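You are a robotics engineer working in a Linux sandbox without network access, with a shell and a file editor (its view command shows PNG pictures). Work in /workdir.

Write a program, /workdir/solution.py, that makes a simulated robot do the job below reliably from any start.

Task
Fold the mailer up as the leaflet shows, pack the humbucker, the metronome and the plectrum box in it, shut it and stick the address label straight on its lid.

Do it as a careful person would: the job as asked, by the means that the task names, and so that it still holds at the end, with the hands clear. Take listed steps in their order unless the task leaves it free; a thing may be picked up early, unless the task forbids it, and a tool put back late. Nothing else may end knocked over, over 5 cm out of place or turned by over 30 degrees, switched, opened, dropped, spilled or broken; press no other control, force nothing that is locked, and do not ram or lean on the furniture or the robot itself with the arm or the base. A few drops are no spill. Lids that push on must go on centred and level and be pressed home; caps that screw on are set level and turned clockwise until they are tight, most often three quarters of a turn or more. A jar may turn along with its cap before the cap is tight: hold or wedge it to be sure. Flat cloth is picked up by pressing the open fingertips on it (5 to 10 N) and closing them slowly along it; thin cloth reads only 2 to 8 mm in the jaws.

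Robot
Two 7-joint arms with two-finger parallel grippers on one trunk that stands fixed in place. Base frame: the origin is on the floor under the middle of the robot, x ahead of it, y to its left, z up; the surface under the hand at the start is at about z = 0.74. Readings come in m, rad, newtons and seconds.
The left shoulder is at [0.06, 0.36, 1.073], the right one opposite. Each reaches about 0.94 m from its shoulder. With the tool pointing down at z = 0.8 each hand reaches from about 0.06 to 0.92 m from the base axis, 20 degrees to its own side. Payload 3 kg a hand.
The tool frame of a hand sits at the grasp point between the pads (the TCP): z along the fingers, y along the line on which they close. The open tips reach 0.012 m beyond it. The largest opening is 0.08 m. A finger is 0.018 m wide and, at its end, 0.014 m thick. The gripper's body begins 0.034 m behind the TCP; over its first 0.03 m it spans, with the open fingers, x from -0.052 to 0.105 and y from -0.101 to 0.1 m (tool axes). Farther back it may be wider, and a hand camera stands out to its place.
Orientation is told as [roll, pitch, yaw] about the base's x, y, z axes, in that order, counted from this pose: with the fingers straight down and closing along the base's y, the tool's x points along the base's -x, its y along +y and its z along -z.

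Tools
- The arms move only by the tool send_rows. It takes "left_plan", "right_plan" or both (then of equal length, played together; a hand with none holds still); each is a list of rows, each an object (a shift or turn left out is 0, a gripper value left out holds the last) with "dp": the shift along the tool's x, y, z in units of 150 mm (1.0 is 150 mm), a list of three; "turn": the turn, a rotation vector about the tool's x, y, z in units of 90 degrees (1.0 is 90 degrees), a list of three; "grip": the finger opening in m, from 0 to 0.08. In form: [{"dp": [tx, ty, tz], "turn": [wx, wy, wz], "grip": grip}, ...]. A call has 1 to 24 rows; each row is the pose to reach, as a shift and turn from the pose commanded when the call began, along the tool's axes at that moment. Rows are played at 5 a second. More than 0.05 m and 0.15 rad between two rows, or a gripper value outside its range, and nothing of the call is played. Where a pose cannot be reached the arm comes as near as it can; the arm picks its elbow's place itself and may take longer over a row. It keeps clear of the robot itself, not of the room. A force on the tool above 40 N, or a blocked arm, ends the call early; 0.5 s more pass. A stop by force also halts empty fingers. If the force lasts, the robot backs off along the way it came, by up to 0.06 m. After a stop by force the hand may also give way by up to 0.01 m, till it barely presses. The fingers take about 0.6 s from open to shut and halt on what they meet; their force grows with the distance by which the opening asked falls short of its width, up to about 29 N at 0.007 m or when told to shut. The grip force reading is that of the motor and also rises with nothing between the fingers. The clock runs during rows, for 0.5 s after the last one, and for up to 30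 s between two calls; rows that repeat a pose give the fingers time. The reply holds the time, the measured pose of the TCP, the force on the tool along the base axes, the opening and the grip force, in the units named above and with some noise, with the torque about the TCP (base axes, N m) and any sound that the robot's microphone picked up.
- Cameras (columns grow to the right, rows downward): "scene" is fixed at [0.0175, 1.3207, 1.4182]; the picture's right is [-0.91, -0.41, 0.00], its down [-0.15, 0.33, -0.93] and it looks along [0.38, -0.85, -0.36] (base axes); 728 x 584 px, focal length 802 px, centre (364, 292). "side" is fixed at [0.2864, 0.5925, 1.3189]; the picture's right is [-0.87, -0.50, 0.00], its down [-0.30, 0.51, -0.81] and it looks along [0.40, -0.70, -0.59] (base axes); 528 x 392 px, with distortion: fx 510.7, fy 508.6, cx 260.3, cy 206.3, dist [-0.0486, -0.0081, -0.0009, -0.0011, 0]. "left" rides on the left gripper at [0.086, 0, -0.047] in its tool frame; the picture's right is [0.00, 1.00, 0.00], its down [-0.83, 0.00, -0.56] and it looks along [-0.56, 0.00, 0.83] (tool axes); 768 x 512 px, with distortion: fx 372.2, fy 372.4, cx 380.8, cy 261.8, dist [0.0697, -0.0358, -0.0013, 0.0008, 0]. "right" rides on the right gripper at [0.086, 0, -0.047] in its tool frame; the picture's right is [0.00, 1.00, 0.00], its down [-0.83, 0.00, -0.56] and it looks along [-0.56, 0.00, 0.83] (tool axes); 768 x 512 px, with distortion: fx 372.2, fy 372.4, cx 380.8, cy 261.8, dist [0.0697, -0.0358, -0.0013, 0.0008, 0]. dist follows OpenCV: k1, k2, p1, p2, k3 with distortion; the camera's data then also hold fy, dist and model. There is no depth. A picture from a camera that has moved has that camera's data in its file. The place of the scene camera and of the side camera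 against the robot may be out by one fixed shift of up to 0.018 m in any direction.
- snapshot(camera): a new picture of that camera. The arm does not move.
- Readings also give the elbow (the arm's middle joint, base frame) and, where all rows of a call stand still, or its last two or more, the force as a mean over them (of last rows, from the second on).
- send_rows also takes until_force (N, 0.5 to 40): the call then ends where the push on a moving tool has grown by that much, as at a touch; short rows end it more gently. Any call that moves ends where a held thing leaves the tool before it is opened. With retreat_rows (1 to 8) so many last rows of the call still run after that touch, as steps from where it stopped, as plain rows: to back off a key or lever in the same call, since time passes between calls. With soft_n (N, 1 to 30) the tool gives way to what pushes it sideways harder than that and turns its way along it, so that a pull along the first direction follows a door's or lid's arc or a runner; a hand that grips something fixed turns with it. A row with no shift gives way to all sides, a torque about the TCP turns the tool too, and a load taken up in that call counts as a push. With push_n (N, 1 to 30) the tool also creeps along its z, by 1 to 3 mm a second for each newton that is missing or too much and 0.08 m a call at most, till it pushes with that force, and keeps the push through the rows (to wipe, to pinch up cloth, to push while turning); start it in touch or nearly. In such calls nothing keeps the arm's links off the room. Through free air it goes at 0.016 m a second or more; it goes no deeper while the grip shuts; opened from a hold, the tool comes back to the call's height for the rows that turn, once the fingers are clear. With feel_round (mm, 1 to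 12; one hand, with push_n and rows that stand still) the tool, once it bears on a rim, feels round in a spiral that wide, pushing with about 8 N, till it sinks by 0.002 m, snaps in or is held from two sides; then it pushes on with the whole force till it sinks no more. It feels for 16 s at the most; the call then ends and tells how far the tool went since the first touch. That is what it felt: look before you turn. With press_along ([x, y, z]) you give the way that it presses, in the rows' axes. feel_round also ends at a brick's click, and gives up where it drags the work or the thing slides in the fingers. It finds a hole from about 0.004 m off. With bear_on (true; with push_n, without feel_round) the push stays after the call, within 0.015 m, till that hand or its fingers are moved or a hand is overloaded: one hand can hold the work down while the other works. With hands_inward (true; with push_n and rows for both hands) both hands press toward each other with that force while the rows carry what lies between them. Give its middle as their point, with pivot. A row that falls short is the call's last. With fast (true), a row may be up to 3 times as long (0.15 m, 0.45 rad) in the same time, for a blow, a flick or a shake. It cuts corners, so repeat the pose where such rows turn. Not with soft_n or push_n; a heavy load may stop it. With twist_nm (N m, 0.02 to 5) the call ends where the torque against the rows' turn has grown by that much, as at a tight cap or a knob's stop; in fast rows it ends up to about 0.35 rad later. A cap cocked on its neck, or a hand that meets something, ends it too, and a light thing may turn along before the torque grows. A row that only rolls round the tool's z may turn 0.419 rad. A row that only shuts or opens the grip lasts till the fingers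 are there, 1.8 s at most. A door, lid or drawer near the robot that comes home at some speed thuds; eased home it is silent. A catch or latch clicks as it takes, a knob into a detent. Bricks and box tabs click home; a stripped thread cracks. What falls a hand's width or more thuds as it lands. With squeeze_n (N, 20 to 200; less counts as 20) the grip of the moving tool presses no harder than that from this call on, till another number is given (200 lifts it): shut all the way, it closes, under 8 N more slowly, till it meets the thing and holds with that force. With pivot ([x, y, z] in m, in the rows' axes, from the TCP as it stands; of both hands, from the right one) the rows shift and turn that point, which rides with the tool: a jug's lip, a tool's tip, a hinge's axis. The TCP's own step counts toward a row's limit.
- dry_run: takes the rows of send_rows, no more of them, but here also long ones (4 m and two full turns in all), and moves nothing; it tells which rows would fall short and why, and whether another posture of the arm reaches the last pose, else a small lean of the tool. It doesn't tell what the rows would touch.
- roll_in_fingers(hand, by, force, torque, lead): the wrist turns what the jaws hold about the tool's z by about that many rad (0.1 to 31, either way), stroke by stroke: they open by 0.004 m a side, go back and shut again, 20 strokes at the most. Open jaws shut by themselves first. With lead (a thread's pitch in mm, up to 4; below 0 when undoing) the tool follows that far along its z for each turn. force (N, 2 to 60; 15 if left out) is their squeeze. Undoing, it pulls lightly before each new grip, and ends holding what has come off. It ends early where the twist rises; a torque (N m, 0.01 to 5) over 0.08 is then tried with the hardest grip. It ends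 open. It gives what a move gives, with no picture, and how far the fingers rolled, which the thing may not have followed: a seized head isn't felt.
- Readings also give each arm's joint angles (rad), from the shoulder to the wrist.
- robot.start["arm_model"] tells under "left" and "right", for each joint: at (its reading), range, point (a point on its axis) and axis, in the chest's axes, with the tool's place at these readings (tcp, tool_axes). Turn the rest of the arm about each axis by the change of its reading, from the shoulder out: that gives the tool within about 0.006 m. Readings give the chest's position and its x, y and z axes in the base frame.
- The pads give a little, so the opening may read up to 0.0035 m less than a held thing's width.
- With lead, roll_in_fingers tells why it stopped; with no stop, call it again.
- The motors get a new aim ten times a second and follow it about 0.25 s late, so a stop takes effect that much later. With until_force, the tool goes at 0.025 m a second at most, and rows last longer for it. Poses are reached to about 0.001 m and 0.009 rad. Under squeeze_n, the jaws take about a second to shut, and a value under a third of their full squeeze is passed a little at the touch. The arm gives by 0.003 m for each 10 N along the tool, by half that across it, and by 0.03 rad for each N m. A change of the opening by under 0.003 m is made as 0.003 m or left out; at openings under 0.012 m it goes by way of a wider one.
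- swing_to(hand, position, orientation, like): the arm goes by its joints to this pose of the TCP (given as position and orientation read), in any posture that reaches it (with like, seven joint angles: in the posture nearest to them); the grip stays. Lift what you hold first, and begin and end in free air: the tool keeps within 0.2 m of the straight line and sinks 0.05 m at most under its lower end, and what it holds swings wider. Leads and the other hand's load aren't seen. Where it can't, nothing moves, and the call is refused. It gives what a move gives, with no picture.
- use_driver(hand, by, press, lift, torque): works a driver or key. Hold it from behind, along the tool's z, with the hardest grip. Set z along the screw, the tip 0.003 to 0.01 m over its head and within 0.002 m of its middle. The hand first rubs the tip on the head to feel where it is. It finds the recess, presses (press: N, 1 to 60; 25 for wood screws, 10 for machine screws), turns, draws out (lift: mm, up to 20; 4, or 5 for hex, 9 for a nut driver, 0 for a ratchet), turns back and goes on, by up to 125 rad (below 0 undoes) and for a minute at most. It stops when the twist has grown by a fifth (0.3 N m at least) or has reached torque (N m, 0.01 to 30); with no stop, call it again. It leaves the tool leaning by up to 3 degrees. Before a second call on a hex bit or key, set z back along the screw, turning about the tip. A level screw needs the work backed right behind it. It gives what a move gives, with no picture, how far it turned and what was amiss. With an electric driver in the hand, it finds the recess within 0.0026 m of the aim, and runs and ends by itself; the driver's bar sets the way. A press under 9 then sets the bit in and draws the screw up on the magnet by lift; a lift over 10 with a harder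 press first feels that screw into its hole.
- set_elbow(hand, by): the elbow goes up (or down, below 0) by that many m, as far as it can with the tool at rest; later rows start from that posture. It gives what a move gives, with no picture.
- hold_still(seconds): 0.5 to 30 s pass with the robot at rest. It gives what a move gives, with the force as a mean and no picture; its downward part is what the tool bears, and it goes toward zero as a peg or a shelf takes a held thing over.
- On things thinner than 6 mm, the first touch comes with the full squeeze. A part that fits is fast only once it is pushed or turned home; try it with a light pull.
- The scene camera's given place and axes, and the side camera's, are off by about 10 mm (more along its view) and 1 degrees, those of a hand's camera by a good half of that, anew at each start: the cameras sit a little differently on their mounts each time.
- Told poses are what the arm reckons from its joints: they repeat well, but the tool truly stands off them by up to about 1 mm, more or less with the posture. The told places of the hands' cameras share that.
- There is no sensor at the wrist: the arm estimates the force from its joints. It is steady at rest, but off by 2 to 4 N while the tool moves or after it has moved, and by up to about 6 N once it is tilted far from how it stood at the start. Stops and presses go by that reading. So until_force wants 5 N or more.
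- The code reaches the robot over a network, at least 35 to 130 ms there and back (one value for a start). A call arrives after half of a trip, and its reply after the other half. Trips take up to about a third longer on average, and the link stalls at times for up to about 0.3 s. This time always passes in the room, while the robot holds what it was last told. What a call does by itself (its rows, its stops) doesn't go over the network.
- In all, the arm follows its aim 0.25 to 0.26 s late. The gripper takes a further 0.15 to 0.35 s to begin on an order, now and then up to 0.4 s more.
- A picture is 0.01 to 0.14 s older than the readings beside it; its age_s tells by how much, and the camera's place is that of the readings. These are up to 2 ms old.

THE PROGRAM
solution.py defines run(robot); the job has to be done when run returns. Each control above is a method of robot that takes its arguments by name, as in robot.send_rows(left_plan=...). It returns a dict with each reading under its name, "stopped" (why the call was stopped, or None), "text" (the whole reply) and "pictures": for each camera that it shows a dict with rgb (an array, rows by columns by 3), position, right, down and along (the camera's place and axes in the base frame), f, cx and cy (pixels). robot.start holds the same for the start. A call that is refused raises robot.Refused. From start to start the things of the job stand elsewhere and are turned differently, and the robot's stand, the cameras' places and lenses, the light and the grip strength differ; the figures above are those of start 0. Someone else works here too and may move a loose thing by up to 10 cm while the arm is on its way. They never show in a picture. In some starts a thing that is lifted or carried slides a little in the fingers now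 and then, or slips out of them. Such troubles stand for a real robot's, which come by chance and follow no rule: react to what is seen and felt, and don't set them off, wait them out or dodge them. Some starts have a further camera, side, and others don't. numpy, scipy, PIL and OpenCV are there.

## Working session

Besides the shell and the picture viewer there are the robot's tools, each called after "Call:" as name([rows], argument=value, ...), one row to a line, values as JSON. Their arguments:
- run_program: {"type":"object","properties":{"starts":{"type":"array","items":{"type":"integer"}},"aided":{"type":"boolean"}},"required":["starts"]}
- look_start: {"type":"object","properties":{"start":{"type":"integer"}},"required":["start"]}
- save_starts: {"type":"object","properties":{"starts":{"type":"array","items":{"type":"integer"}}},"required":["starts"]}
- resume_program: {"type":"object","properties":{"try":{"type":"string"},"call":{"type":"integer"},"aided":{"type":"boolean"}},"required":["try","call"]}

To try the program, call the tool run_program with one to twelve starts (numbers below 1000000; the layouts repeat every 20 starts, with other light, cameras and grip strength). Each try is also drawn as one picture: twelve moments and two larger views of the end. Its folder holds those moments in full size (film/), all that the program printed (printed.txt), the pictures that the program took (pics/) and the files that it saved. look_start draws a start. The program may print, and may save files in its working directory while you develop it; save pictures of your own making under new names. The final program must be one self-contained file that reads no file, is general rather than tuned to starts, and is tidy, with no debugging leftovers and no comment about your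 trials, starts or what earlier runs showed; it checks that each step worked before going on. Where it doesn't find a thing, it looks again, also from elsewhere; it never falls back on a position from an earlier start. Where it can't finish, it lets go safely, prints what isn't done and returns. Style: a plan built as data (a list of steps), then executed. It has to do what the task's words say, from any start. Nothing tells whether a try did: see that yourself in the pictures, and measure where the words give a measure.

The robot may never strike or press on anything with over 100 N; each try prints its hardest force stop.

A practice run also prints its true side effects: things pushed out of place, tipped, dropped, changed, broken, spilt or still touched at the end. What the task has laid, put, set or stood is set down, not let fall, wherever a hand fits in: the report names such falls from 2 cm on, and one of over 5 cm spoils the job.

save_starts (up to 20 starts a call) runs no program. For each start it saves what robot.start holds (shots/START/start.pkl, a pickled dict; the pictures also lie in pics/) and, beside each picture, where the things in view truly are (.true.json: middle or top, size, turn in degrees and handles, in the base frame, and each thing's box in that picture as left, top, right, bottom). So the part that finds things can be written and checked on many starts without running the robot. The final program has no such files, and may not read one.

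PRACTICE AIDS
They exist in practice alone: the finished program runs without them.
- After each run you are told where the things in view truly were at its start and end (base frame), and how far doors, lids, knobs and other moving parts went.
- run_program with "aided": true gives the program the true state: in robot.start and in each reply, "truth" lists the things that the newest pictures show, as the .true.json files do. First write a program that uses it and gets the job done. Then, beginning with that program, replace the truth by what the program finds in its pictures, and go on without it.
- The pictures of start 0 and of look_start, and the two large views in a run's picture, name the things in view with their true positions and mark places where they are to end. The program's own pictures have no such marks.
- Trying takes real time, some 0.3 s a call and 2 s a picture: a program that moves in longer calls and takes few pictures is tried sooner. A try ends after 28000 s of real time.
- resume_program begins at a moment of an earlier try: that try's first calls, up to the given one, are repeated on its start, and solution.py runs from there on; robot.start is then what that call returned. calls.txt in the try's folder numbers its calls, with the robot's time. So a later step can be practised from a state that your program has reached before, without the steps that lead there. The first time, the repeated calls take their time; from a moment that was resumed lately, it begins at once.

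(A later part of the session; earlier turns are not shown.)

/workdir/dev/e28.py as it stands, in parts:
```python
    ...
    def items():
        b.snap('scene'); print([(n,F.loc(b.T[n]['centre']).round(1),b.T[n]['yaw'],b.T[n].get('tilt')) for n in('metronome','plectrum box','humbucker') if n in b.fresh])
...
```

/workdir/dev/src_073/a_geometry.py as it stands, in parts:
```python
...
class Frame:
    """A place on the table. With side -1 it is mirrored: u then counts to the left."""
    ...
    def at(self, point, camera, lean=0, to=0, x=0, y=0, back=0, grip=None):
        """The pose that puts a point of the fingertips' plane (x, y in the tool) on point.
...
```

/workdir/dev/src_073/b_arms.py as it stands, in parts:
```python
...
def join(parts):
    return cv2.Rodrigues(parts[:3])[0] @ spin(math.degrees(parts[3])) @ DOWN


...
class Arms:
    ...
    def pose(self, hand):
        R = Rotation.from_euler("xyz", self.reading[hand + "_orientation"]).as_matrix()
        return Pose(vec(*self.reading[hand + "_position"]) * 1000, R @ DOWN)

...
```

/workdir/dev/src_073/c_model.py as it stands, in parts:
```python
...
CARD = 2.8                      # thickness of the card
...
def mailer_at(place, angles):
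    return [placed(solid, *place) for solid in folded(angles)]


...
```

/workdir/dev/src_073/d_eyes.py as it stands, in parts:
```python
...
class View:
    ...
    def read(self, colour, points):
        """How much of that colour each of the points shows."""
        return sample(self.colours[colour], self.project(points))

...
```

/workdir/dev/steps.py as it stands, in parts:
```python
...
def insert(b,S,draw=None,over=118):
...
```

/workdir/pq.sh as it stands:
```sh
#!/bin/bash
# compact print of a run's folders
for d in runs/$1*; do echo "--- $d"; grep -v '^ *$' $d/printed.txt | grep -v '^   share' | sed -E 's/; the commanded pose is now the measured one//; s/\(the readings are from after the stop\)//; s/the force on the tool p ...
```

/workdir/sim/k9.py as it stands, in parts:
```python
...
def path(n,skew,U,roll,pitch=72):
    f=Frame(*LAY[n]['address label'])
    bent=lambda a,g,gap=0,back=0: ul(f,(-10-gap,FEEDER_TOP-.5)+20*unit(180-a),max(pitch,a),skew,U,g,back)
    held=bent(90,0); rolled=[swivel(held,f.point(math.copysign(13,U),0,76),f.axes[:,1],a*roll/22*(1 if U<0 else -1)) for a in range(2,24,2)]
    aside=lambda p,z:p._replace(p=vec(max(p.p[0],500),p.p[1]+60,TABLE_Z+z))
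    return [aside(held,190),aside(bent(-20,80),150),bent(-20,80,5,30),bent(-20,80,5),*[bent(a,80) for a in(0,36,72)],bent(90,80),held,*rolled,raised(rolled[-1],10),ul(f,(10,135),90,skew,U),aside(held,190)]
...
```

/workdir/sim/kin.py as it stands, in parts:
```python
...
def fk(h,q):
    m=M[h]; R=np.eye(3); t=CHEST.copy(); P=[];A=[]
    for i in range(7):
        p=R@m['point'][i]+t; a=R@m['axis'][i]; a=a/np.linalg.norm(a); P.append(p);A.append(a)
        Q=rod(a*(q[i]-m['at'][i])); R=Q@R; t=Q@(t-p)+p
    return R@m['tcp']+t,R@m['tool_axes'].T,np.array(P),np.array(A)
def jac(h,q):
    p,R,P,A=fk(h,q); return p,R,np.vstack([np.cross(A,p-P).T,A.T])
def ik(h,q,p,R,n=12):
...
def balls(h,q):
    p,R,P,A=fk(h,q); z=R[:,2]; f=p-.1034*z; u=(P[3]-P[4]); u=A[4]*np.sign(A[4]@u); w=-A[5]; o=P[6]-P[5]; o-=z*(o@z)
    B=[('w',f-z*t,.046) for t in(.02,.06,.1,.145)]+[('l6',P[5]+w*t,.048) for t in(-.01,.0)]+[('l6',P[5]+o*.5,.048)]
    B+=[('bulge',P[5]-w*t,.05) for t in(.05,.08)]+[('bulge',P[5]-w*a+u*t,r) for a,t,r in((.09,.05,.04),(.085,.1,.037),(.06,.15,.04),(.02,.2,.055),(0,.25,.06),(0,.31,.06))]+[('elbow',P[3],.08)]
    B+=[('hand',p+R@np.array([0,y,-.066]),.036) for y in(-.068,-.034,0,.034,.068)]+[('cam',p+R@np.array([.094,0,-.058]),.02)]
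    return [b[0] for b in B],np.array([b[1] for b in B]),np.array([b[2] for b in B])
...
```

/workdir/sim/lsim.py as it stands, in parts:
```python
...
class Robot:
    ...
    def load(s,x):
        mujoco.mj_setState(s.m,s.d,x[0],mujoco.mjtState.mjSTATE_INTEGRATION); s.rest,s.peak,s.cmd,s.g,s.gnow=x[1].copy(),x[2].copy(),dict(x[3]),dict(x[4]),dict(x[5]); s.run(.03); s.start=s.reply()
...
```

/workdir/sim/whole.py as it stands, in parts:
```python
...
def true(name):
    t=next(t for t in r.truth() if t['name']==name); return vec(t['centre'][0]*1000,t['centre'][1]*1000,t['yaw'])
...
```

```bash
cd /workdir; cat > /tmp/fam.py <<'E'
import sys; sys.path.insert(0,'/workdir/sim'); sys.path.insert(0,'/workdir')
import numpy as np, glob
from kin import *
exec("\n".join(open(f).read() for f in sorted(glob.glob('/workdir/src/[a-j]_*.py'))))
np.set_printoptions(precision=2,suppress=True,linewidth=200)
def sweep_pts(box):
    P=[]
    for a in range(60,153,4):
        for s in mailer_at((box.x,box.y,box.yaw),{"back wall":a,"lid":8,"front wall":80})[2:12]:
            n=len(s)//2
            for i in range(n): P+=list(np.linspace(s[i],s[(i+1)%n],6))
    return np.array(P)/1000
for (x,y,u) in ((322,40,-183),(322,40,-203),(322,0,-203),(373,40,-183)):
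    box=Frame(x,y,-90); pose=box.at((u,0,CARD),180,10,180,x=9); S=sweep_pts(box)
    print(x,y,u,pose.p)
    q,e=ik('left',[0.17,0.37,0.48,2.7,1.94,-0.04,-2.88],pose.p/1000,pose.R,80)
    for sg in (1,-1):
        qq=q.copy(); last=None
        for k in range(40):
            J=jac('left',qq)[2]; n=np.linalg.svd(J)[2][-1]
            if last is None: n*=sg*np.sign(n[0])
            elif n@last<0: n=-n
            last=n
            if k%3==0:
                nm,c,r=balls('left',qq); D=(np.linalg.norm(c[:-6,None]-S[None],axis=2).min(1)-r[:-6]); P=fk('left',qq)[2]
                print('  ',qq,'elbow',P[3],'clear %.0f %s'%(D.min()*1000,nm[D.argmin()]), 'P5',P[5])
            qq,e=ik('left',qq+.08*n,pose.p/1000,pose.R,30)
            if e>1e-3 or k>18: break
E
python3 /tmp/fam.py
```

```text
322 40 -183 [322.   216.22 756.18]
   [ 0.15  0.37  0.5   2.7   1.91 -0.03 -2.87] elbow [0.23 0.29 1.34] clear 23 w P5 [0.3  0.17 0.97]
   [ 0.29  0.34  0.37  2.72  1.84  0.02 -2.77] elbow [0.22 0.28 1.35] clear 23 w P5 [0.29 0.17 0.97]
   [ 0.46  0.32  0.22  2.74  1.81  0.07 -2.71] elbow [0.21 0.27 1.35] clear 23 w P5 [0.29 0.17 0.97]
   [ 0.63  0.31  0.07  2.75  1.79  0.12 -2.67] elbow [0.2  0.25 1.35] clear 23 w P5 [0.28 0.17 0.97]
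   [ 0.8   0.31 -0.09  2.76  1.78  0.16 -2.64] elbow [0.19 0.24 1.35] clear 23 w P5 [0.28 0.18 0.97]
   [ 0.97  0.31 -0.25  2.76  1.78  0.21 -2.61] elbow [0.18 0.23 1.35] clear 23 w P5 [0.28 0.18 0.97]
   [ 1.14  0.33 -0.41  2.77  1.78  0.26 -2.59] elbow [0.16 0.22 1.35] clear 23 w P5 [0.28 0.18 0.97]
   [ 0.15  0.37  0.5   2.7   1.91 -0.03 -2.87] elbow [0.23 0.29 1.34] clear 23 w P5 [0.3  0.17 0.97]
   [ 0.05  0.41  0.58  2.67  2.02 -0.08 -3.02] elbow [0.25 0.31 1.34] clear 23 l6 P5 [0.31 0.17 0.98]
   [-0.    0.43  0.6   2.63  2.16 -0.11 -3.19] elbow [0.25 0.31 1.33] clear 20 l6 P5 [0.33 0.17 0.98]
   [-0.02  0.45  0.59  2.59  2.31 -0.13 -3.37] elbow [0.26 0.32 1.33] clear 20 l6 P5 [0.34 0.17 0.97]
   [-0.02  0.46  0.57  2.56  2.46 -0.14 -3.56] elbow [0.26 0.32 1.33] clear 14 bulge P5 [0.36 0.17 0.97]
   [-0.02  0.46  0.55  2.54  2.54 -0.14 -3.65] elbow [0.27 0.32 1.32] clear 12 bulge P5 [0.36 0.18 0.97]
   [-0.02  0.46  0.55  2.54  2.54 -0.14 -3.65] elbow [0.27 0.32 1.32] clear 12 bulge P5 [0.36 0.18 0.97]
322 40 -203 [322.   236.22 756.18]
   [ 0.12  0.35  0.47  2.73  1.89 -0.01 -2.9 ] elbow [0.23 0.3  1.34] clear 42 l6 P5 [0.3  0.19 0.97]
   [ 0.28  0.32  0.33  2.75  1.84  0.04 -2.82] elbow [0.22 0.29 1.35] clear 43 w P5 [0.29 0.19 0.97]
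   [ 0.44  0.31  0.18  2.76  1.81  0.09 -2.77] elbow [0.21 0.27 1.35] clear 43 w P5 [0.29 0.19 0.97]
   [ 0.61  0.3   0.02  2.77  1.8   0.14 -2.73] elbow [0.2  0.26 1.35] clear 43 w P5 [0.29 0.19 0.97]
   [ 0.78  0.3  -0.14  2.78  1.79  0.18 -2.7 ] elbow [0.19 0.25 1.35] clear 43 w P5 [0.28 0.19 0.97]
   [ 0.95  0.31 -0.3   2.79  1.78  0.23 -2.67] elbow [0.18 0.23 1.35] clear 43 w P5 [0.28 0.19 0.97]
   [ 1.12  0.33 -0.45  2.79  1.78  0.28 -2.65] elbow [0.17 0.22 1.35] clear 43 w P5 [0.28 0.2  0.97]
   [ 0.12  0.35  0.47  2.73  1.89 -0.01 -2.9 ] elbow [0.23 0.3  1.34] clear 42 l6 P5 [0.3  0.19 0.97]
   [-0.    0.39  0.57  2.7   1.98 -0.06 -3.03] elbow [0.24 0.32 1.34] clear 38 l6 P5 [0.31 0.19 0.98]
   [-0.07  0.42  0.61  2.66  2.12 -0.1  -3.2 ] elbow [0.25 0.33 1.33] clear 36 l6 P5 [0.33 0.19 0.98]
   [-0.09  0.44  0.61  2.62  2.26 -0.12 -3.38] elbow [0.26 0.33 1.33] clear 33 bulge P5 [0.34 0.19 0.97]
   [-0.1   0.45  0.59  2.59  2.41 -0.13 -3.56] elbow [0.26 0.33 1.33] clear 27 bulge P5 [0.36 0.19 0.97]
   [-0.1   0.45  0.57  2.58  2.48 -0.13 -3.65] elbow [0.26 0.34 1.33] clear 23 bulge P5 [0.36 0.2  0.97]
   [-0.1   0.45  0.57  2.58  2.48 -0.13 -3.65] elbow [0.26 0.34 1.33] clear 23 bulge P5 [0.36 0.2  0.97]
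322 0 -203 [322.   196.22 756.18]
   [ 0.17  0.39  0.53  2.67  1.92 -0.06 -2.83] elbow [0.24 0.29 1.34] clear 43 w P5 [0.3  0.15 0.97]
   [ 0.3   0.36  0.42  2.7   1.84 -0.01 -2.72] elbow [0.22 0.27 1.34] clear 43 w P5 [0.29 0.15 0.97]
   [ 0.46  0.33  0.27  2.71  1.8   0.04 -2.65] elbow [0.21 0.26 1.35] clear 43 w P5 [0.28 0.16 0.97]
   [ 0.63  0.32  0.11  2.72  1.78  0.09 -2.61] elbow [0.2  0.25 1.35] clear 43 w P5 [0.28 0.16 0.97]
   [ 0.8   0.32 -0.04  2.73  1.77  0.14 -2.58] elbow [0.19 0.24 1.35] clear 43 w P5 [0.27 0.16 0.97]
   [ 0.97  0.32 -0.2   2.74  1.76  0.19 -2.55] elbow [0.17 0.22 1.35] clear 43 w P5 [0.27 0.16 0.97]
   [ 1.14  0.34 -0.36  2.75  1.76  0.24 -2.52] elbow [0.16 0.21 1.35] clear 43 w P5 [0.27 0.16 0.97]
   [ 0.17  0.39  0.53  2.67  1.92 -0.06 -2.83] elbow [0.24 0.29 1.34] clear 43 w P5 [0.3  0.15 0.97]
   [ 0.09  0.42  0.59  2.63  2.04 -0.1  -3.  ] elbow [0.25 0.3  1.33] clear 39 l6 P5 [0.31 0.15 0.98]
   [ 0.06  0.45  0.6   2.59  2.19 -0.12 -3.18] elbow [0.25 0.3  1.33] clear 36 l6 P5 [0.32 0.15 0.98]
   [ 0.05  0.46  0.58  2.56  2.34 -0.14 -3.36] elbow [0.26 0.31 1.33] clear 34 bulge P5 [0.34 0.15 0.97]
   [ 0.05  0.47  0.55  2.53  2.49 -0.15 -3.54] elbow [0.26 0.31 1.32] clear 28 bulge P5 [0.36 0.15 0.97]
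   [ 0.05  0.47  0.52  2.51  2.58 -0.15 -3.65] elbow [0.27 0.31 1.32] clear 23 bulge P5 [0.36 0.16 0.97]
   [ 0.05  0.47  0.52  2.51  2.58 -0.15 -3.65] elbow [0.27 0.31 1.32] clear 23 bulge P5 [0.36 0.16 0.97]
373 40 -183 [373.   216.22 756.18]
   [ 0.12  0.37  0.44  2.72  1.26 -0.   -2.3 ] elbow [0.24 0.3  1.34] clear 23 w P5 [0.31 0.19 0.97]
   [ 0.27  0.35  0.31  2.7   1.35  0.05 -2.37] elbow [0.23 0.29 1.34] clear 23 w P5 [0.31 0.19 0.97]
   [ 0.43  0.34  0.15  2.69  1.42  0.1  -2.41] elbow [0.22 0.27 1.34] clear 23 w P5 [0.31 0.19 0.97]
   [ 0.6   0.34 -0.    2.69  1.46  0.15 -2.43] elbow [0.21 0.26 1.34] clear 23 w P5 [0.32 0.19 0.97]
   [ 0.77  0.34 -0.16  2.68  1.5   0.2  -2.44] elbow [0.2  0.24 1.34] clear 23 w P5 [0.32 0.19 0.97]
   [ 0.94  0.36 -0.32  2.68  1.53  0.25 -2.45] elbow [0.19 0.23 1.34] clear 23 w P5 [0.32 0.19 0.97]
   [ 1.1   0.39 -0.48  2.68  1.56  0.31 -2.45] elbow [0.18 0.21 1.34] clear 23 w P5 [0.32 0.19 0.97]
   [ 0.12  0.37  0.44  2.72  1.26 -0.   -2.3 ] elbow [0.24 0.3  1.34] clear 23 w P5 [0.31 0.19 0.97]
   [ 0.    0.38  0.54  2.74  1.13 -0.05 -2.2 ] elbow [0.24 0.32 1.34] clear 23 w P5 [0.3  0.2  0.97]
   [-0.08  0.39  0.59  2.77  0.96 -0.07 -2.06] elbow [0.25 0.33 1.34] clear 23 w P5 [0.3  0.21 0.97]
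   [-0.13  0.39  0.61  2.8   0.78 -0.09 -1.91] elbow [0.25 0.34 1.34] clear 23 w P5 [0.29 0.22 0.97]
   [-0.15  0.39  0.6   2.83  0.6  -0.1  -1.77] elbow [0.25 0.34 1.34] clear 23 w P5 [0.29 0.24 0.96]
   [-0.16  0.39  0.57  2.84  0.41 -0.11 -1.62] elbow [0.25 0.35 1.34] clear 23 w P5 [0.29 0.25 0.96]
   [-0.17  0.38  0.53  2.86  0.23 -0.11 -1.47] elbow [0.25 0.35 1.34] clear 23 w P5 [0.29 0.26 0.96]
```

```bash
cd /workdir; grep -n "def draw_clear" -A32 dev/src_073/f_bench.py; ./pq.sh 074_start27 200 | head -20; python3 - <<'E'
import pickle,numpy as np,json,glob
for k in range(20):
    T={}
    for f in glob.glob(f'shots/{k}/pics/*.true.json'):
        d=json.load(open(f)); d=d if isinstance(d,list) else d.get('things',d)
        for t in d: T[t['name']]=t
    s=''
    for n in('humbucker','metronome','plectrum box'):
        t=T.get(n)
        if t: c=np.array(t['centre'])*1000; s+=f" {n[:4]} ({c[0]:.0f},{c[1]:.0f},{t.get('yaw',0):.0f}) r={np.hypot(c[0]-60,c[1]-360):.0f}"
    print(k,s,[ (n,[round(v*1000) for v in t['centre'][:2]]) for n,t in T.items() if 'pedal' in n or 'leaf' in n][:4])
E
```

```text
224:def draw_clear(job, name):
225-    """Drag an item by its top, with the hand turned as it fits best, to where the hand fits over it."""
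226-    arms, item, place, room = job.arms, ITEMS[name], job.items[name], present_room(job)
227-    stands = grid((*place[:2], -30), (0, 0, 105), (1, 1, 15))
228-    stand = stands[np.argmin(room.crowding(HAND, stands + (0, 0, 180), 15) + np.abs(stands[:, 2] + 30) / 50)]
229-    shifts = grid((0, 0, 0), (90, 90, 0), (10, 10, 1))
230-    others = job.room.with_([item_at(other, job.items[other]) for other in ITEMS if other != name] + mailer_at(job.place, job.angles))
231-    cost = room.crowding(HAND, place + shifts + (0, 0, 180), 15) + room.crowding(HAND, stand + shifts + (0, 0, 180), 8)
232-    cost += others.crowding(carpet(item.length, item.width + 40), place + shifts, 4) + 50 * ~in_reach(place + shifts)
233-    shift = shifts[np.argmin(10 * cost + np.linalg.norm(shifts, axis=1))]
234-    arms.go("left", over(stand, 80, grip=0), over(stand, item.height + 8), step=45)
235-    arms.go("left", *[over(stand, item.height - 2)] * 2, step=2)
236-    arms.go("left", over(stand + shift, item.height - 2), step=8)
237-    arms.go("left", over(stand + shift, 80))
238-    job.items[name] = place + shift
239-
240-
241-def pick(job, name, shift):
242-    """Take an item by its long sides, shift from its middle towards the camera, and lift it a little."""
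243-    arms, width = job.arms, ITEMS[name].width
244-    for attempt in range(5):
245-        arms.go("left", raised(arms.aim["left"], max(TABLE_Z + 180 - arms.aim["left"].p[2], 0)), step=45)
246-        sight(job, name)
247-        place = job.items[name]
248-        if attempt < 2 and job.bulky.crowding(HAND, [place + (0, 0, 180)], 3) > 0:
249-            draw_clear(job, name)
250-            continue
251-        arms.go("left", over(place, 80, shift, width + 22), over(place, 36, shift), step=45)
252-        if not arms.go("left", over(place, 9, shift), step=3, until_force=8):
253-            arms.grip("left", 0)
254-            arms.go("left", over(place, 36, shift))
255-            if holds(job, name):
256-                return
--- runs/074_start27
== 0 find the things (call 0, t 0)
   mailer [ 445.6 -116.2 -112.9] err [-0.4 -0.2  0.1]  | 
   humb [549.  197.4  86.6] true [549. 197.  87.] metr [435.6 355.2   4.8] true [435. 356.   5.] plec [610.3 312.  -24.9] true [611. 312. -25.] addr [ 580.9 -385.1  -61.5] true [ 581. -386.  -61.]
   edge 300.0 {'front': array([375.,  40., -90.]), 'left': array([460.,  10., -90.]), 'right': array([480., 120., -90.]), 'packing': array([510.,  60., -90.])} [array([-0.6,  2.2, -0.1, -0.3, -0.1,  0
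== 1 make room (call 41, t 46)
   [63] make_room/pick: stopped in row 8 (left hand): 40 N 
Trouble while trying to make room: stopped in row 8 (left hand): 40 N 
Trouble while trying to make room: the plectrum box could not be picked up
Trouble while trying to make room: the plectrum box could not be picked up
   mailer [ 445.6 -116.2 -112.9] err [-0.4 -0.2  0.1]  | 
   humb [549.  197.4  86.6] true [549. 197.  87.] metr [435.6 355.2   4.8] true [435. 356.   5.] plec [610.3 313.3 -25.2] true [611. 312. -25.] addr [ 580.9 -385.1  -61.5] true [ 581. -386.  -61.]
Not done: make room, lay out the blank, raise the back wall, fold the front wall, fold the back wall, bring the mailer within reach, fold and lock the left end, fold and lock the right end, pack the m
0  humb (671,274,178) r=617 metr (529,202,23) r=495 plec (819,191,36) r=778 []
1  humb (586,333,125) r=527 metr (635,217,26) r=593 plec (737,342,141) r=677 []
2  humb (409,287,-94) r=357 metr (547,250,-79) r=499 plec (701,53,-112) r=711 []
3  humb (415,229,-148) r=378 metr (590,279,-172) r=536 plec (542,180,37) r=515 []
4  humb (501,316,-64) r=443 metr (687,213,-113) r=644 plec (584,261,143) r=533 []
5  humb (404,271,83) r=355 metr (590,141,119) r=573 plec (439,181,-26) r=419 []
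6  humb (419,393,-110) r=361 metr (507,340,-128) r=447 plec (610,375,12) r=550 [('leaflet', [876, 48])]
7  humb (549,197,87) r=515 metr (435,356,5) r=375 plec (611,312,-25) r=553 []
8  humb (574,282,-160) r=520 metr (740,198,95) r=699 plec (475,195,-135) r=447 []
9  humb (526,279,-17) r=473 metr (417,269,-151) r=368 plec (742,317,-160) r=683 []
10  humb (472,196,29) r=443 metr (501,335,74) r=442 plec (650,274,-156) r=596 []
11  humb (590,361,70) r=530 metr (535,266,-12) r=484 plec (439,265,-18) r=391 []
12  humb (542,253,-136) r=494 metr (426,338,-162) r=367 plec (648,252,49) r=598 [('leaflet', [860, -60])]
13  humb (411,292,-28) r=358 metr (520,319,-143) r=462 plec (693,203,-66) r=652 []
14  humb (738,331,18) r=679 metr (613,271,-46) r=560 plec (704,207,161) r=662 []
15  humb (451,240,61) r=409 metr (569,291,-45) r=514 plec (353,323,44) r=295 [('leaflet', [776, -106])]
16  humb (402,231,-131) r=366 metr (550,338,68) r=490 plec (652,234,-86) r=605 []
17  humb (680,312,30) r=622 metr (712,180,-88) r=676 plec (616,187,-34) r=582 []
18  humb (349,230,-87) r=317 metr (416,315,-84) r=359 plec (304,370,167) r=244 []
19  humb (394,328,148) r=336 metr (555,190,11) r=523 plec (558,278,-140) r=505 [('leaflet', [782, 70])]
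```

```bash
cd /workdir; cat sim/plan20.py; cat dev/ed.py; cat sim/whole.py | head -80
```

```text
"""planning only, for all layouts"""
exec(open('/workdir/sim/whole.py').read().split("if __name__")[0])
ims=[]
for n in (map(int,sys.argv[1:]) if sys.argv[1:] else range(20)):
    t0=time.time(); L=LAY[n]; O=obstacles(n); job=Job.__new__(Job); job.place=vec(*L['mailer']); job.items={k:vec(*L[k]) for k in ITEMS}; job.label=vec(*L['address label']); job.edge=EDGE[n]; job.sites={}; job.locked=set()
    map_bench(job,[FakeView()]); im=np.full(job.room.blocked.shape+(3,),255,np.uint8); im[job.room.blocked]=(160,160,160); im[job.bulky.blocked]=(90,90,90); im[Room.SPOTS[...,0]<job.edge]=(235,215,215)
    im=cv2.resize(im,None,fx=2,fy=2,interpolation=0)
    def draw(s,c): cv2.polylines(im,[cv2.convexHull(np.int32(Room.cells(s)*2+1))],True,c,1)
    for s in SITES:
        for p in patches(SITES[s].low): draw(placed(p,*job.sites[s]),(200,230,200))
    way=routes(job,job.sites['front'])[0]
    for p in way[::6]: cv2.polylines(im,[np.int32(Room.cells(placed(BLANK,*p))*2+1)],True,(170,220,255),1)
    cv2.polylines(im,[np.int32(Room.cells(placed(BLANK,*job.place))*2+1)],True,(0,110,200),1)
    msg=''; moved=[]
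    for name in sorted(ITEMS,key=lambda k:-job.items[k][0]):
        draw(item_at(name,job.items[name]),(200,0,200)); g=grasp(job.bulky,job.items[name]); c=job.bulky.crowding(HAND,[g+(0,0,180)],0)[0]
        if c>0: msg+=f' pick {name[:3]} {c:.0f}'
        if in_the_way(job,name)>6:
            moved.append(name); job.items[name]=parking(job,name); cv2.fillConvexPoly(im,cv2.convexHull(np.int32(Room.cells(item_at(name,job.items[name]))*2+1)),(0,0,220)); msg+=f' {name[:3]}>{in_the_way(job,name):.0f}'
    job.locked={1}; keep=job.place; job.place=job.sites['packing']; job.angles={**{k:90 for k in PANELS},'floor':0,'lid':7,'tuck flap':0,'left lid wing':0,'right lid wing':0}
    for name in ITEMS:
        g=grasp(hand_room(job),job.items[name]); W=low_way(job,g,vec(*Frame(*job.sites['packing']).point(-240,-21.5,0)[:2],0),8.5)
        P=np.vstack([np.linspace(a,b,10) for a,b in zip(*(lambda q:(q,q[1:]))([vec(*w.p[:2],math.degrees(split(w.R,'left')[3])) for w in W]))])
        c=job.bulky.crowding(carpet(30,100),P,0).max(); c2=Room(Room.under([placed(patches([(-135,135,40,60)])[0],*job.sites['packing'])])).crowding(HAND,P+(0,0,180),0).max()
        if c>0 or c2>0: msg+=f' CARRY {name[:3]} {c:.0f} {c2:.0f} {g} {P[[0,10,19]].round().tolist()}'
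        if name in moved:
            c=job.room.crowding(carpet(20,ITEMS[name].width+44),[g],0)[0]
            if c>0: msg+=f' FINGERS {name[:3]} {c:.0f}'
    job.place=keep
    c0=job.room.crowding(BLANK,[job.place],0)[0]; c1=job.room.crowding(BLANK,way,0).max(); legs=0
    for legs in range(1,8):
        corner,headings,way=next_leg(job,job.sites['front'])
        if len(way)<2: legs=-legs; break
        job.place=way[-1]; pass
        if blank_is_laid_out(job): break
    print(n,' '.join(f'{k[0]}{v[0]:.0f},{v[1]:.0f}({job.bulky.crowding(fringe(patches(SITES[k].high),1,count=140),[v],0)[0]:.0f})' for k,v in job.sites.items()),f'| route {c0:.0f} {c1:.0f} legs {legs} |',msg,f'{time.time()-t0:.0f}s')
    im=im[40:410,60:640][::-1,::-1].copy(); cv2.putText(im,str(n),(5,25),0,.9,(0,0,255),2); ims.append(cv2.resize(im,None,fx=.66,fy=.66,interpolation=cv2.INTER_AREA))
ims+=[ims[0]*0]*(-len(ims)%4); cv2.imwrite('/workdir/v/a.png',np.vstack([np.hstack(ims[i:i+4]) for i in range(0,len(ims),4)]))
def sub(f,a,b,n=1):
    p=f'/workdir/src/{f}.py'; s=open(p).read(); assert s.count(a)>=1,(f,a); open(p,'w').write(s.replace(a,b) if n==0 else s.replace(a,b,n))
def between(f,a,b,new):
    p=f'/workdir/src/{f}.py'; s=open(p).read(); i=s.index(a); j=s.index(b,i+1) if b else len(s); open(p,'w').write(s[:i]+new+s[j:])
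"""whole job in the local replica with fake vision: whole.py layout [first step] [last step]"""
import sys,time,pickle,glob; sys.path.insert(0,'/workdir/sim'); import lsim,kin,mujoco
exec(''.join(open(f).read() for f in sorted(glob.glob('/workdir/src/[a-j]_*.py'))))
np.set_printoptions(precision=1,suppress=True,linewidth=200)
LAY=pickle.load(open('/workdir/sim/layouts.pkl','rb'))
EDGE=[450,450,350,300,400,250,350,300,400,350,350,250,350,350,450,250,300,450,250,250]
WALL=[.535,.525,.62,.545,.58,.64,.555,.585,.585,.52,.54,.545,.58,.54,.53,.535,.585,.595,.515,.555]
LEAF=[(910,150,910,-250),(870,150,850,-250),(850,100,830,-280),(740,240,720,-190),(870,110,870,-310),(710,120,730,-310),(810,270,750,-150),(690,160,730,-260),(870,120,790,-290),(820,130,800,-290),(820,110,820,-300),(710,60,700,-330),(780,160,760,-260),(800,180,800,-230),(850,280,950,-130),(720,120,640,-310),(750,160,780,-270),(850,50,940,-350),(720,260,720,-150),(680,270,700,-150)]
LEAD={2:345,5:345,16:345,4:400,7:400,8:400,11:400,12:350}
def obstacles(n):
    e=EDGE[n]; x0,y0,x1,y1=LEAF[n]; yaw=bearing((x1-x0,y1-y0)); ly=LEAD.get(n,450)
    O={'leaflet':placed(np.array([(u,v,z) for u in(-210,210) for v,z in((0,0),(193,0),(96,265))],float),(x0+x1)/2,(y0+y1)/2,yaw),
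       'leads':prism(oblong(e+40,e+260,ly,ly+12),740,752),'pedboard':prism(oblong(e+320,e+500,ly-15,ly+250),740,750),'pedals':prism(oblong(e+340,e+480,ly+5,ly+250),740,802),'wall':prism(oblong(0,1100,-WALL[n]*1000-50,-WALL[n]*1000),740,1600)}
    return O
import traceback
ODD={}
def watch(odd,arm):
    who=[f.name for f in traceback.extract_stack() if f.filename=='<string>' and f.name not in('both','go','call','grip','wait','carry_out','views_from')]; who=who[-1] if who[-1:]!=['swing'] and who else '/'.join(who[-2:])
    for k,v in odd.items(): k=who+' '+'+'.join(k); ODD[k]=max(ODD.get(k,0),float(v))
    for k,v in arm.items():
        if k!='apart' or v<.185: ODD[who+' '+k]=min(ODD.get(who+' '+k,9),v)
def world(n):
    global r,L,N,O
    N=n; L=LAY[n]; O=obstacles(n); lsim.EXTRA=''; A=''
    m=lambda k:(L[k][0]/1000,L[k][1]/1000,L[k][2])
    build0=getattr(lsim,'build0',lsim.build); lsim.build0=build0
    def build(*a):
        x=build0(*a)
        return x.replace('</asset>',''.join(lsim.mesh(k,v) for k,v in O.items())+'</asset>').replace('</worldbody>',''.join(f'<geom name="{k}" type="mesh" mesh="{k}"/>' for k in O)+'</worldbody>')
    lsim.build=build
    r=lsim.Robot(m('mailer'),EDGE[n]/1000,{k:m(k) for k in ITEMS},m('feeder'),watch=watch); return r
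rng=np.random.default_rng(0)
def true(name):
    t=next(t for t in r.truth() if t['name']==name); return vec(t['centre'][0]*1000,t['centre'][1]*1000,t['yaw'])
def true_angles(): return {t['name'][7:]:t['now'] for t in r.truth() if 'now' in t}
class FakeView:
    def read(s,colour,points):
        return np.ones(points.shape[:2]) if colour=='seen' else 1.0-Room.under(list(O.values()))
def fake_view(job,hand): job.cameras[hand]=None; return FakeView()
Job.view=fake_view
noise=lambda s:rng.normal(0,1,3)*(s,s,s/3)
find_mailer=lambda *a:true('mailer')
calibrate=lambda *a:(true('mailer')+noise(.6),.9)
fit_mailer=lambda v,p,angles,c:(true('mailer')+noise(.6),{k:true_angles().get(k,0) for k in angles},.9)
def find_item(v,name,centre,reach):
    p=true(name)+noise(1); return p if (np.abs(p[:2]-centre)<=vec(*reach)+8).all() else None
lies_at=lambda *a:True
find_feeder=lambda *a:vec(*L['address label'])
find_label=lambda v,centre,*a:vec(*centre)
label_in_hand=lambda job,spot:vec(spot.x,spot.y,spot.yaw)
find_edge=lambda v:EDGE[N]
def state():
    a=true_angles(); return f"t={r.d.time:.0f} {true('mailer')} "+' '.join(f"{''.join(w[0] for w in k.split())}{v:.0f}" for k,v in a.items() if v>3)+' | '+' '.join(str(true(k)) for k in ITEMS)
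SWEPT={}; NOW=[None]
def record():
    glide=lsim.Robot.glide
    def g(s,*a,**k):
        out=glide(s,*a,**k); p=true('mailer'); F=Frame(*p[:2],-90)
        for i,n in enumerate(s.gn):
            if ':' in n:
                v=s.hull(i)[0]*1000
                if v[:,2].min()<830: 
                    w=np.vstack([v]+[v*t+np.roll(v,k,0)*(1-t) for k in(1,2,4) for t in(.25,.5,.75)]); SWEPT.setdefault(NOW[0],[]).append(F.local(w[w[:,2]<830]))
        return out
    lsim.Robot.glide=g
def play(job,first,last):
    for i,step in list(enumerate(PLAN))[first:last+1]:
        NOW[0]=step.aim; print('==',i,step.aim,flush=True); ok=carry_out(job,step); print('   ',ok,state(),flush=True); odd=[f'{k} {v}' for k,v in ODD.items() if not(0<v<1 and '+' in k) and 'wall top+' not in k]; odd and print('    !!','; '.join(odd)); ODD.clear()
        if not ok: return False
    return True
if __name__=='__main__':
    world(int(sys.argv[1])); job=Job(r); record(); play(job,0,int(sys.argv[2]) if len(sys.argv)>2 else 99); print(job.sites); pickle.dump({k:np.vstack(v) for k,v in SWEPT.items()},open(f'/tmp/swept{N}.pkl','wb'))
```

```bash
cd /workdir; ls runs/074_start50; ./pq.sh 074_start50 200 | head -24; grep -n "thud" -B4 -A3 runs/074_start50/trace.txt | cut -c1-330
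```

```text
calls.txt
film
film.png
pics
printed.txt
solution.py
state0.pkl
state1.pkl
state10.pkl
state11.pkl
state2.pkl
state3.pkl
state4.pkl
state5.pkl
state6.pkl
state7.pkl
state8.pkl
state9.pkl
trace.txt
--- runs/074_start50
== 0 find the things (call 0, t 0)
   mailer [ 550.5  -23.  -121.5] err [-0.5 -0.  -0.5]  | 
   humb [470.2 196.5  27.9] true [472. 196.  29.] metr [499.5 335.8  73.8] true [501. 335.  74.] plec [648.  274.5  23.9] true [ 650.  274. -156.] addr [ 628.1 -358.5  -70. ] true [ 629. -360.  -70.]
   edge 348.5 {'front': array([423.5,  40. , -90. ]), 'left': array([510.,  10., -90.]), 'right': array([510., 120., -90.]), 'packing': array([510.,  60., -90.])} [array([ 1.1, -3.5, -1.9, -0.7, -0.8,
== 1 make room (call 41, t 44)
   mailer [ 550.5  -23.  -121.5] err [-0.5 -0.  -0.5]  | 
   humb [409.7 310.  -97.7] true [411. 308. -97.] metr [558.8 359.9 -98. ] true [559. 358.  82.] plec [719.7 209.1 -52. ] true [721. 208. 128.] addr [ 628.1 -358.5  -70. ] true [ 629. -360.  -70.]
== 2 lay out the blank (call 111, t 136)
   [125] lay_out_blank/move:  heard: thud
   mailer [426.3  39.7 -89.5] err [-0.7  0.7  0.5]  | 
== 3 raise the back wall (call 147, t 197)
   mailer [422.8  40.1 -89.2] err [-1.2  0.1 -0.2] bw24/24 | 
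== 4 fold the front wall (call 167, t 229)
   mailer [427.4  39.5 -88.6] err [-4.6  0.5  0.4] f24/nan fw79/79 bw24/23 | 
== 5 fold the back wall (call 190, t 275)
   mailer [428.   39.3 -89.1] err [-1.   0.3 -0.1] bw82/82 fw80/79 l9/9 | 
== 6 bring the mailer within reach (call 210, t 330)
   mailer [428.   39.3 -89.1] err [-1.   0.3 -0.1] bw82/82 fw80/79 l9/9 | 
== 7 fold and lock the left end (call 210, t 330)
   [268] fold_end/lock_end:  heard: click
   mailer [509.3  11.9 -90.5] err [-0.7  1.9  0.5] bw88/88 fw94/90 l6/6 | 
== 8 fold and lock the right end (call 283, t 459)
   [328] fold_end/lock_end:  heard: click
121-121 snapshot lay_out_blank/look/views_from/view t=147.8 L p[550.9 177.4 982.1] F[-0.9 -1.3  1.6] w79.8 q[0.59, 0.04, -0.24, 2.26, 0.01, 0.83, -1.22] R p[ 550.4 -222.9  981.9] F[0.2 0.9 0.2] w80.0 q[0.64, 0.0, -0.37, 2.32, -0.01, 0.82, -1.29] 
122-122 send_rows lay_out_blank/move t=152.1 L p[703.4  80.7 755.7] F[-0.6 -1.   2.9] w5.5 q[0.66, 0.95, -0.3, 1.51, 0.36, 0.74, 0.22] R p[ 399.8 -126.9  755.2] F[ 0.2 -0.7  0.1] w4.2 q[0.68, 0.39, -0.05, 2.63, 0.13, 0.13, 0.51] 
123-123 send_rows lay_out_blank/move t=153.2 L p[703.5  80.9 753.6] F[-0.8 -1.2  2.1] w5.5 q[0.66, 0.95, -0.3, 1.51, 0.36, 0.74, 0.21] R p[ 399.8 -127.   753.2] F[ 0.9 -0.6  0.1] w4.2 q[0.68, 0.4, -0.05, 2.63, 0.13, 0.12, 0.51] 
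124-124 send_rows lay_out_blank/move t=160.0 L p[587.6 144.2 753.9] F[-0.6  2.   0.3] w4.7 q[0.74, 0.66, -0.31, 2.09, 0.42, 0.44, 0.12] R p[ 437.6 -180.1  752.7] F[-0.3 -4.6  0.1] w3.4 q[0.52, 0.41, -0.05, 2.6, 0.1, 0.15, 0.38] stopped in row 18 (right hand): the force on the tool changed by as much as was asked; the commanded p
125:125 send_rows lay_out_blank/move t=161.5 L p[593.  141.  871.6] F[-0.7 -0.4 -0.2] w5.5 q[0.8, 0.41, -0.42, 2.12, 0.27, 0.66, 0.21] R p[ 431.8 -175.3  872.1] F[-0.3 -0.3  0.9] w4.2 q[0.56, 0.01, -0.1, 2.68, 0.01, 0.45, 0.45]  heard: thud
126-126 swing_to lay_out_blank/look/views_from/travel/swing t=164.2 L p[512.5 183.1 982.2] F[-0.6  1.4  0.3] w5.5 q[0.67, -0.06, -0.3, 2.39, -0.02, 0.81, -1.18] R p[ 431.7 -174.9  872. ] F[-1.2  0.1  0.4] w4.2 q[0.56, 0.01, -0.1, 2.68, 0.01, 0.45, 0.45] 
127-127 hold_still lay_out_blank/look/views_from/travel/swing/wait t=165.2 L p[512.6 183.2 981.9] F[-0.5  1.3  0.4] w5.5 q[0.67, -0.06, -0.3, 2.39, -0.02, 0.81, -1.18] R p[ 431.7 -175.   872. ] F[-1.2  0.   0.3] w4.2 q[0.56, 0.01, -0.1, 2.68, 0.01, 0.45, 0.45] 
128-128 send_rows lay_out_blank/look/views_from/travel/swing t=166.7 L p[512.6 183.2 981.9] F[-0.5  1.4  0.4] w80.0 q[0.67, -0.06, -0.3, 2.39, -0.02, 0.81, -1.18] R p[ 431.7 -175.   872. ] F[-1.3  0.   0.1] w4.2 q[0.56, 0.01, -0.1, 2.68, 0.01, 0.45, 0.45] 
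```

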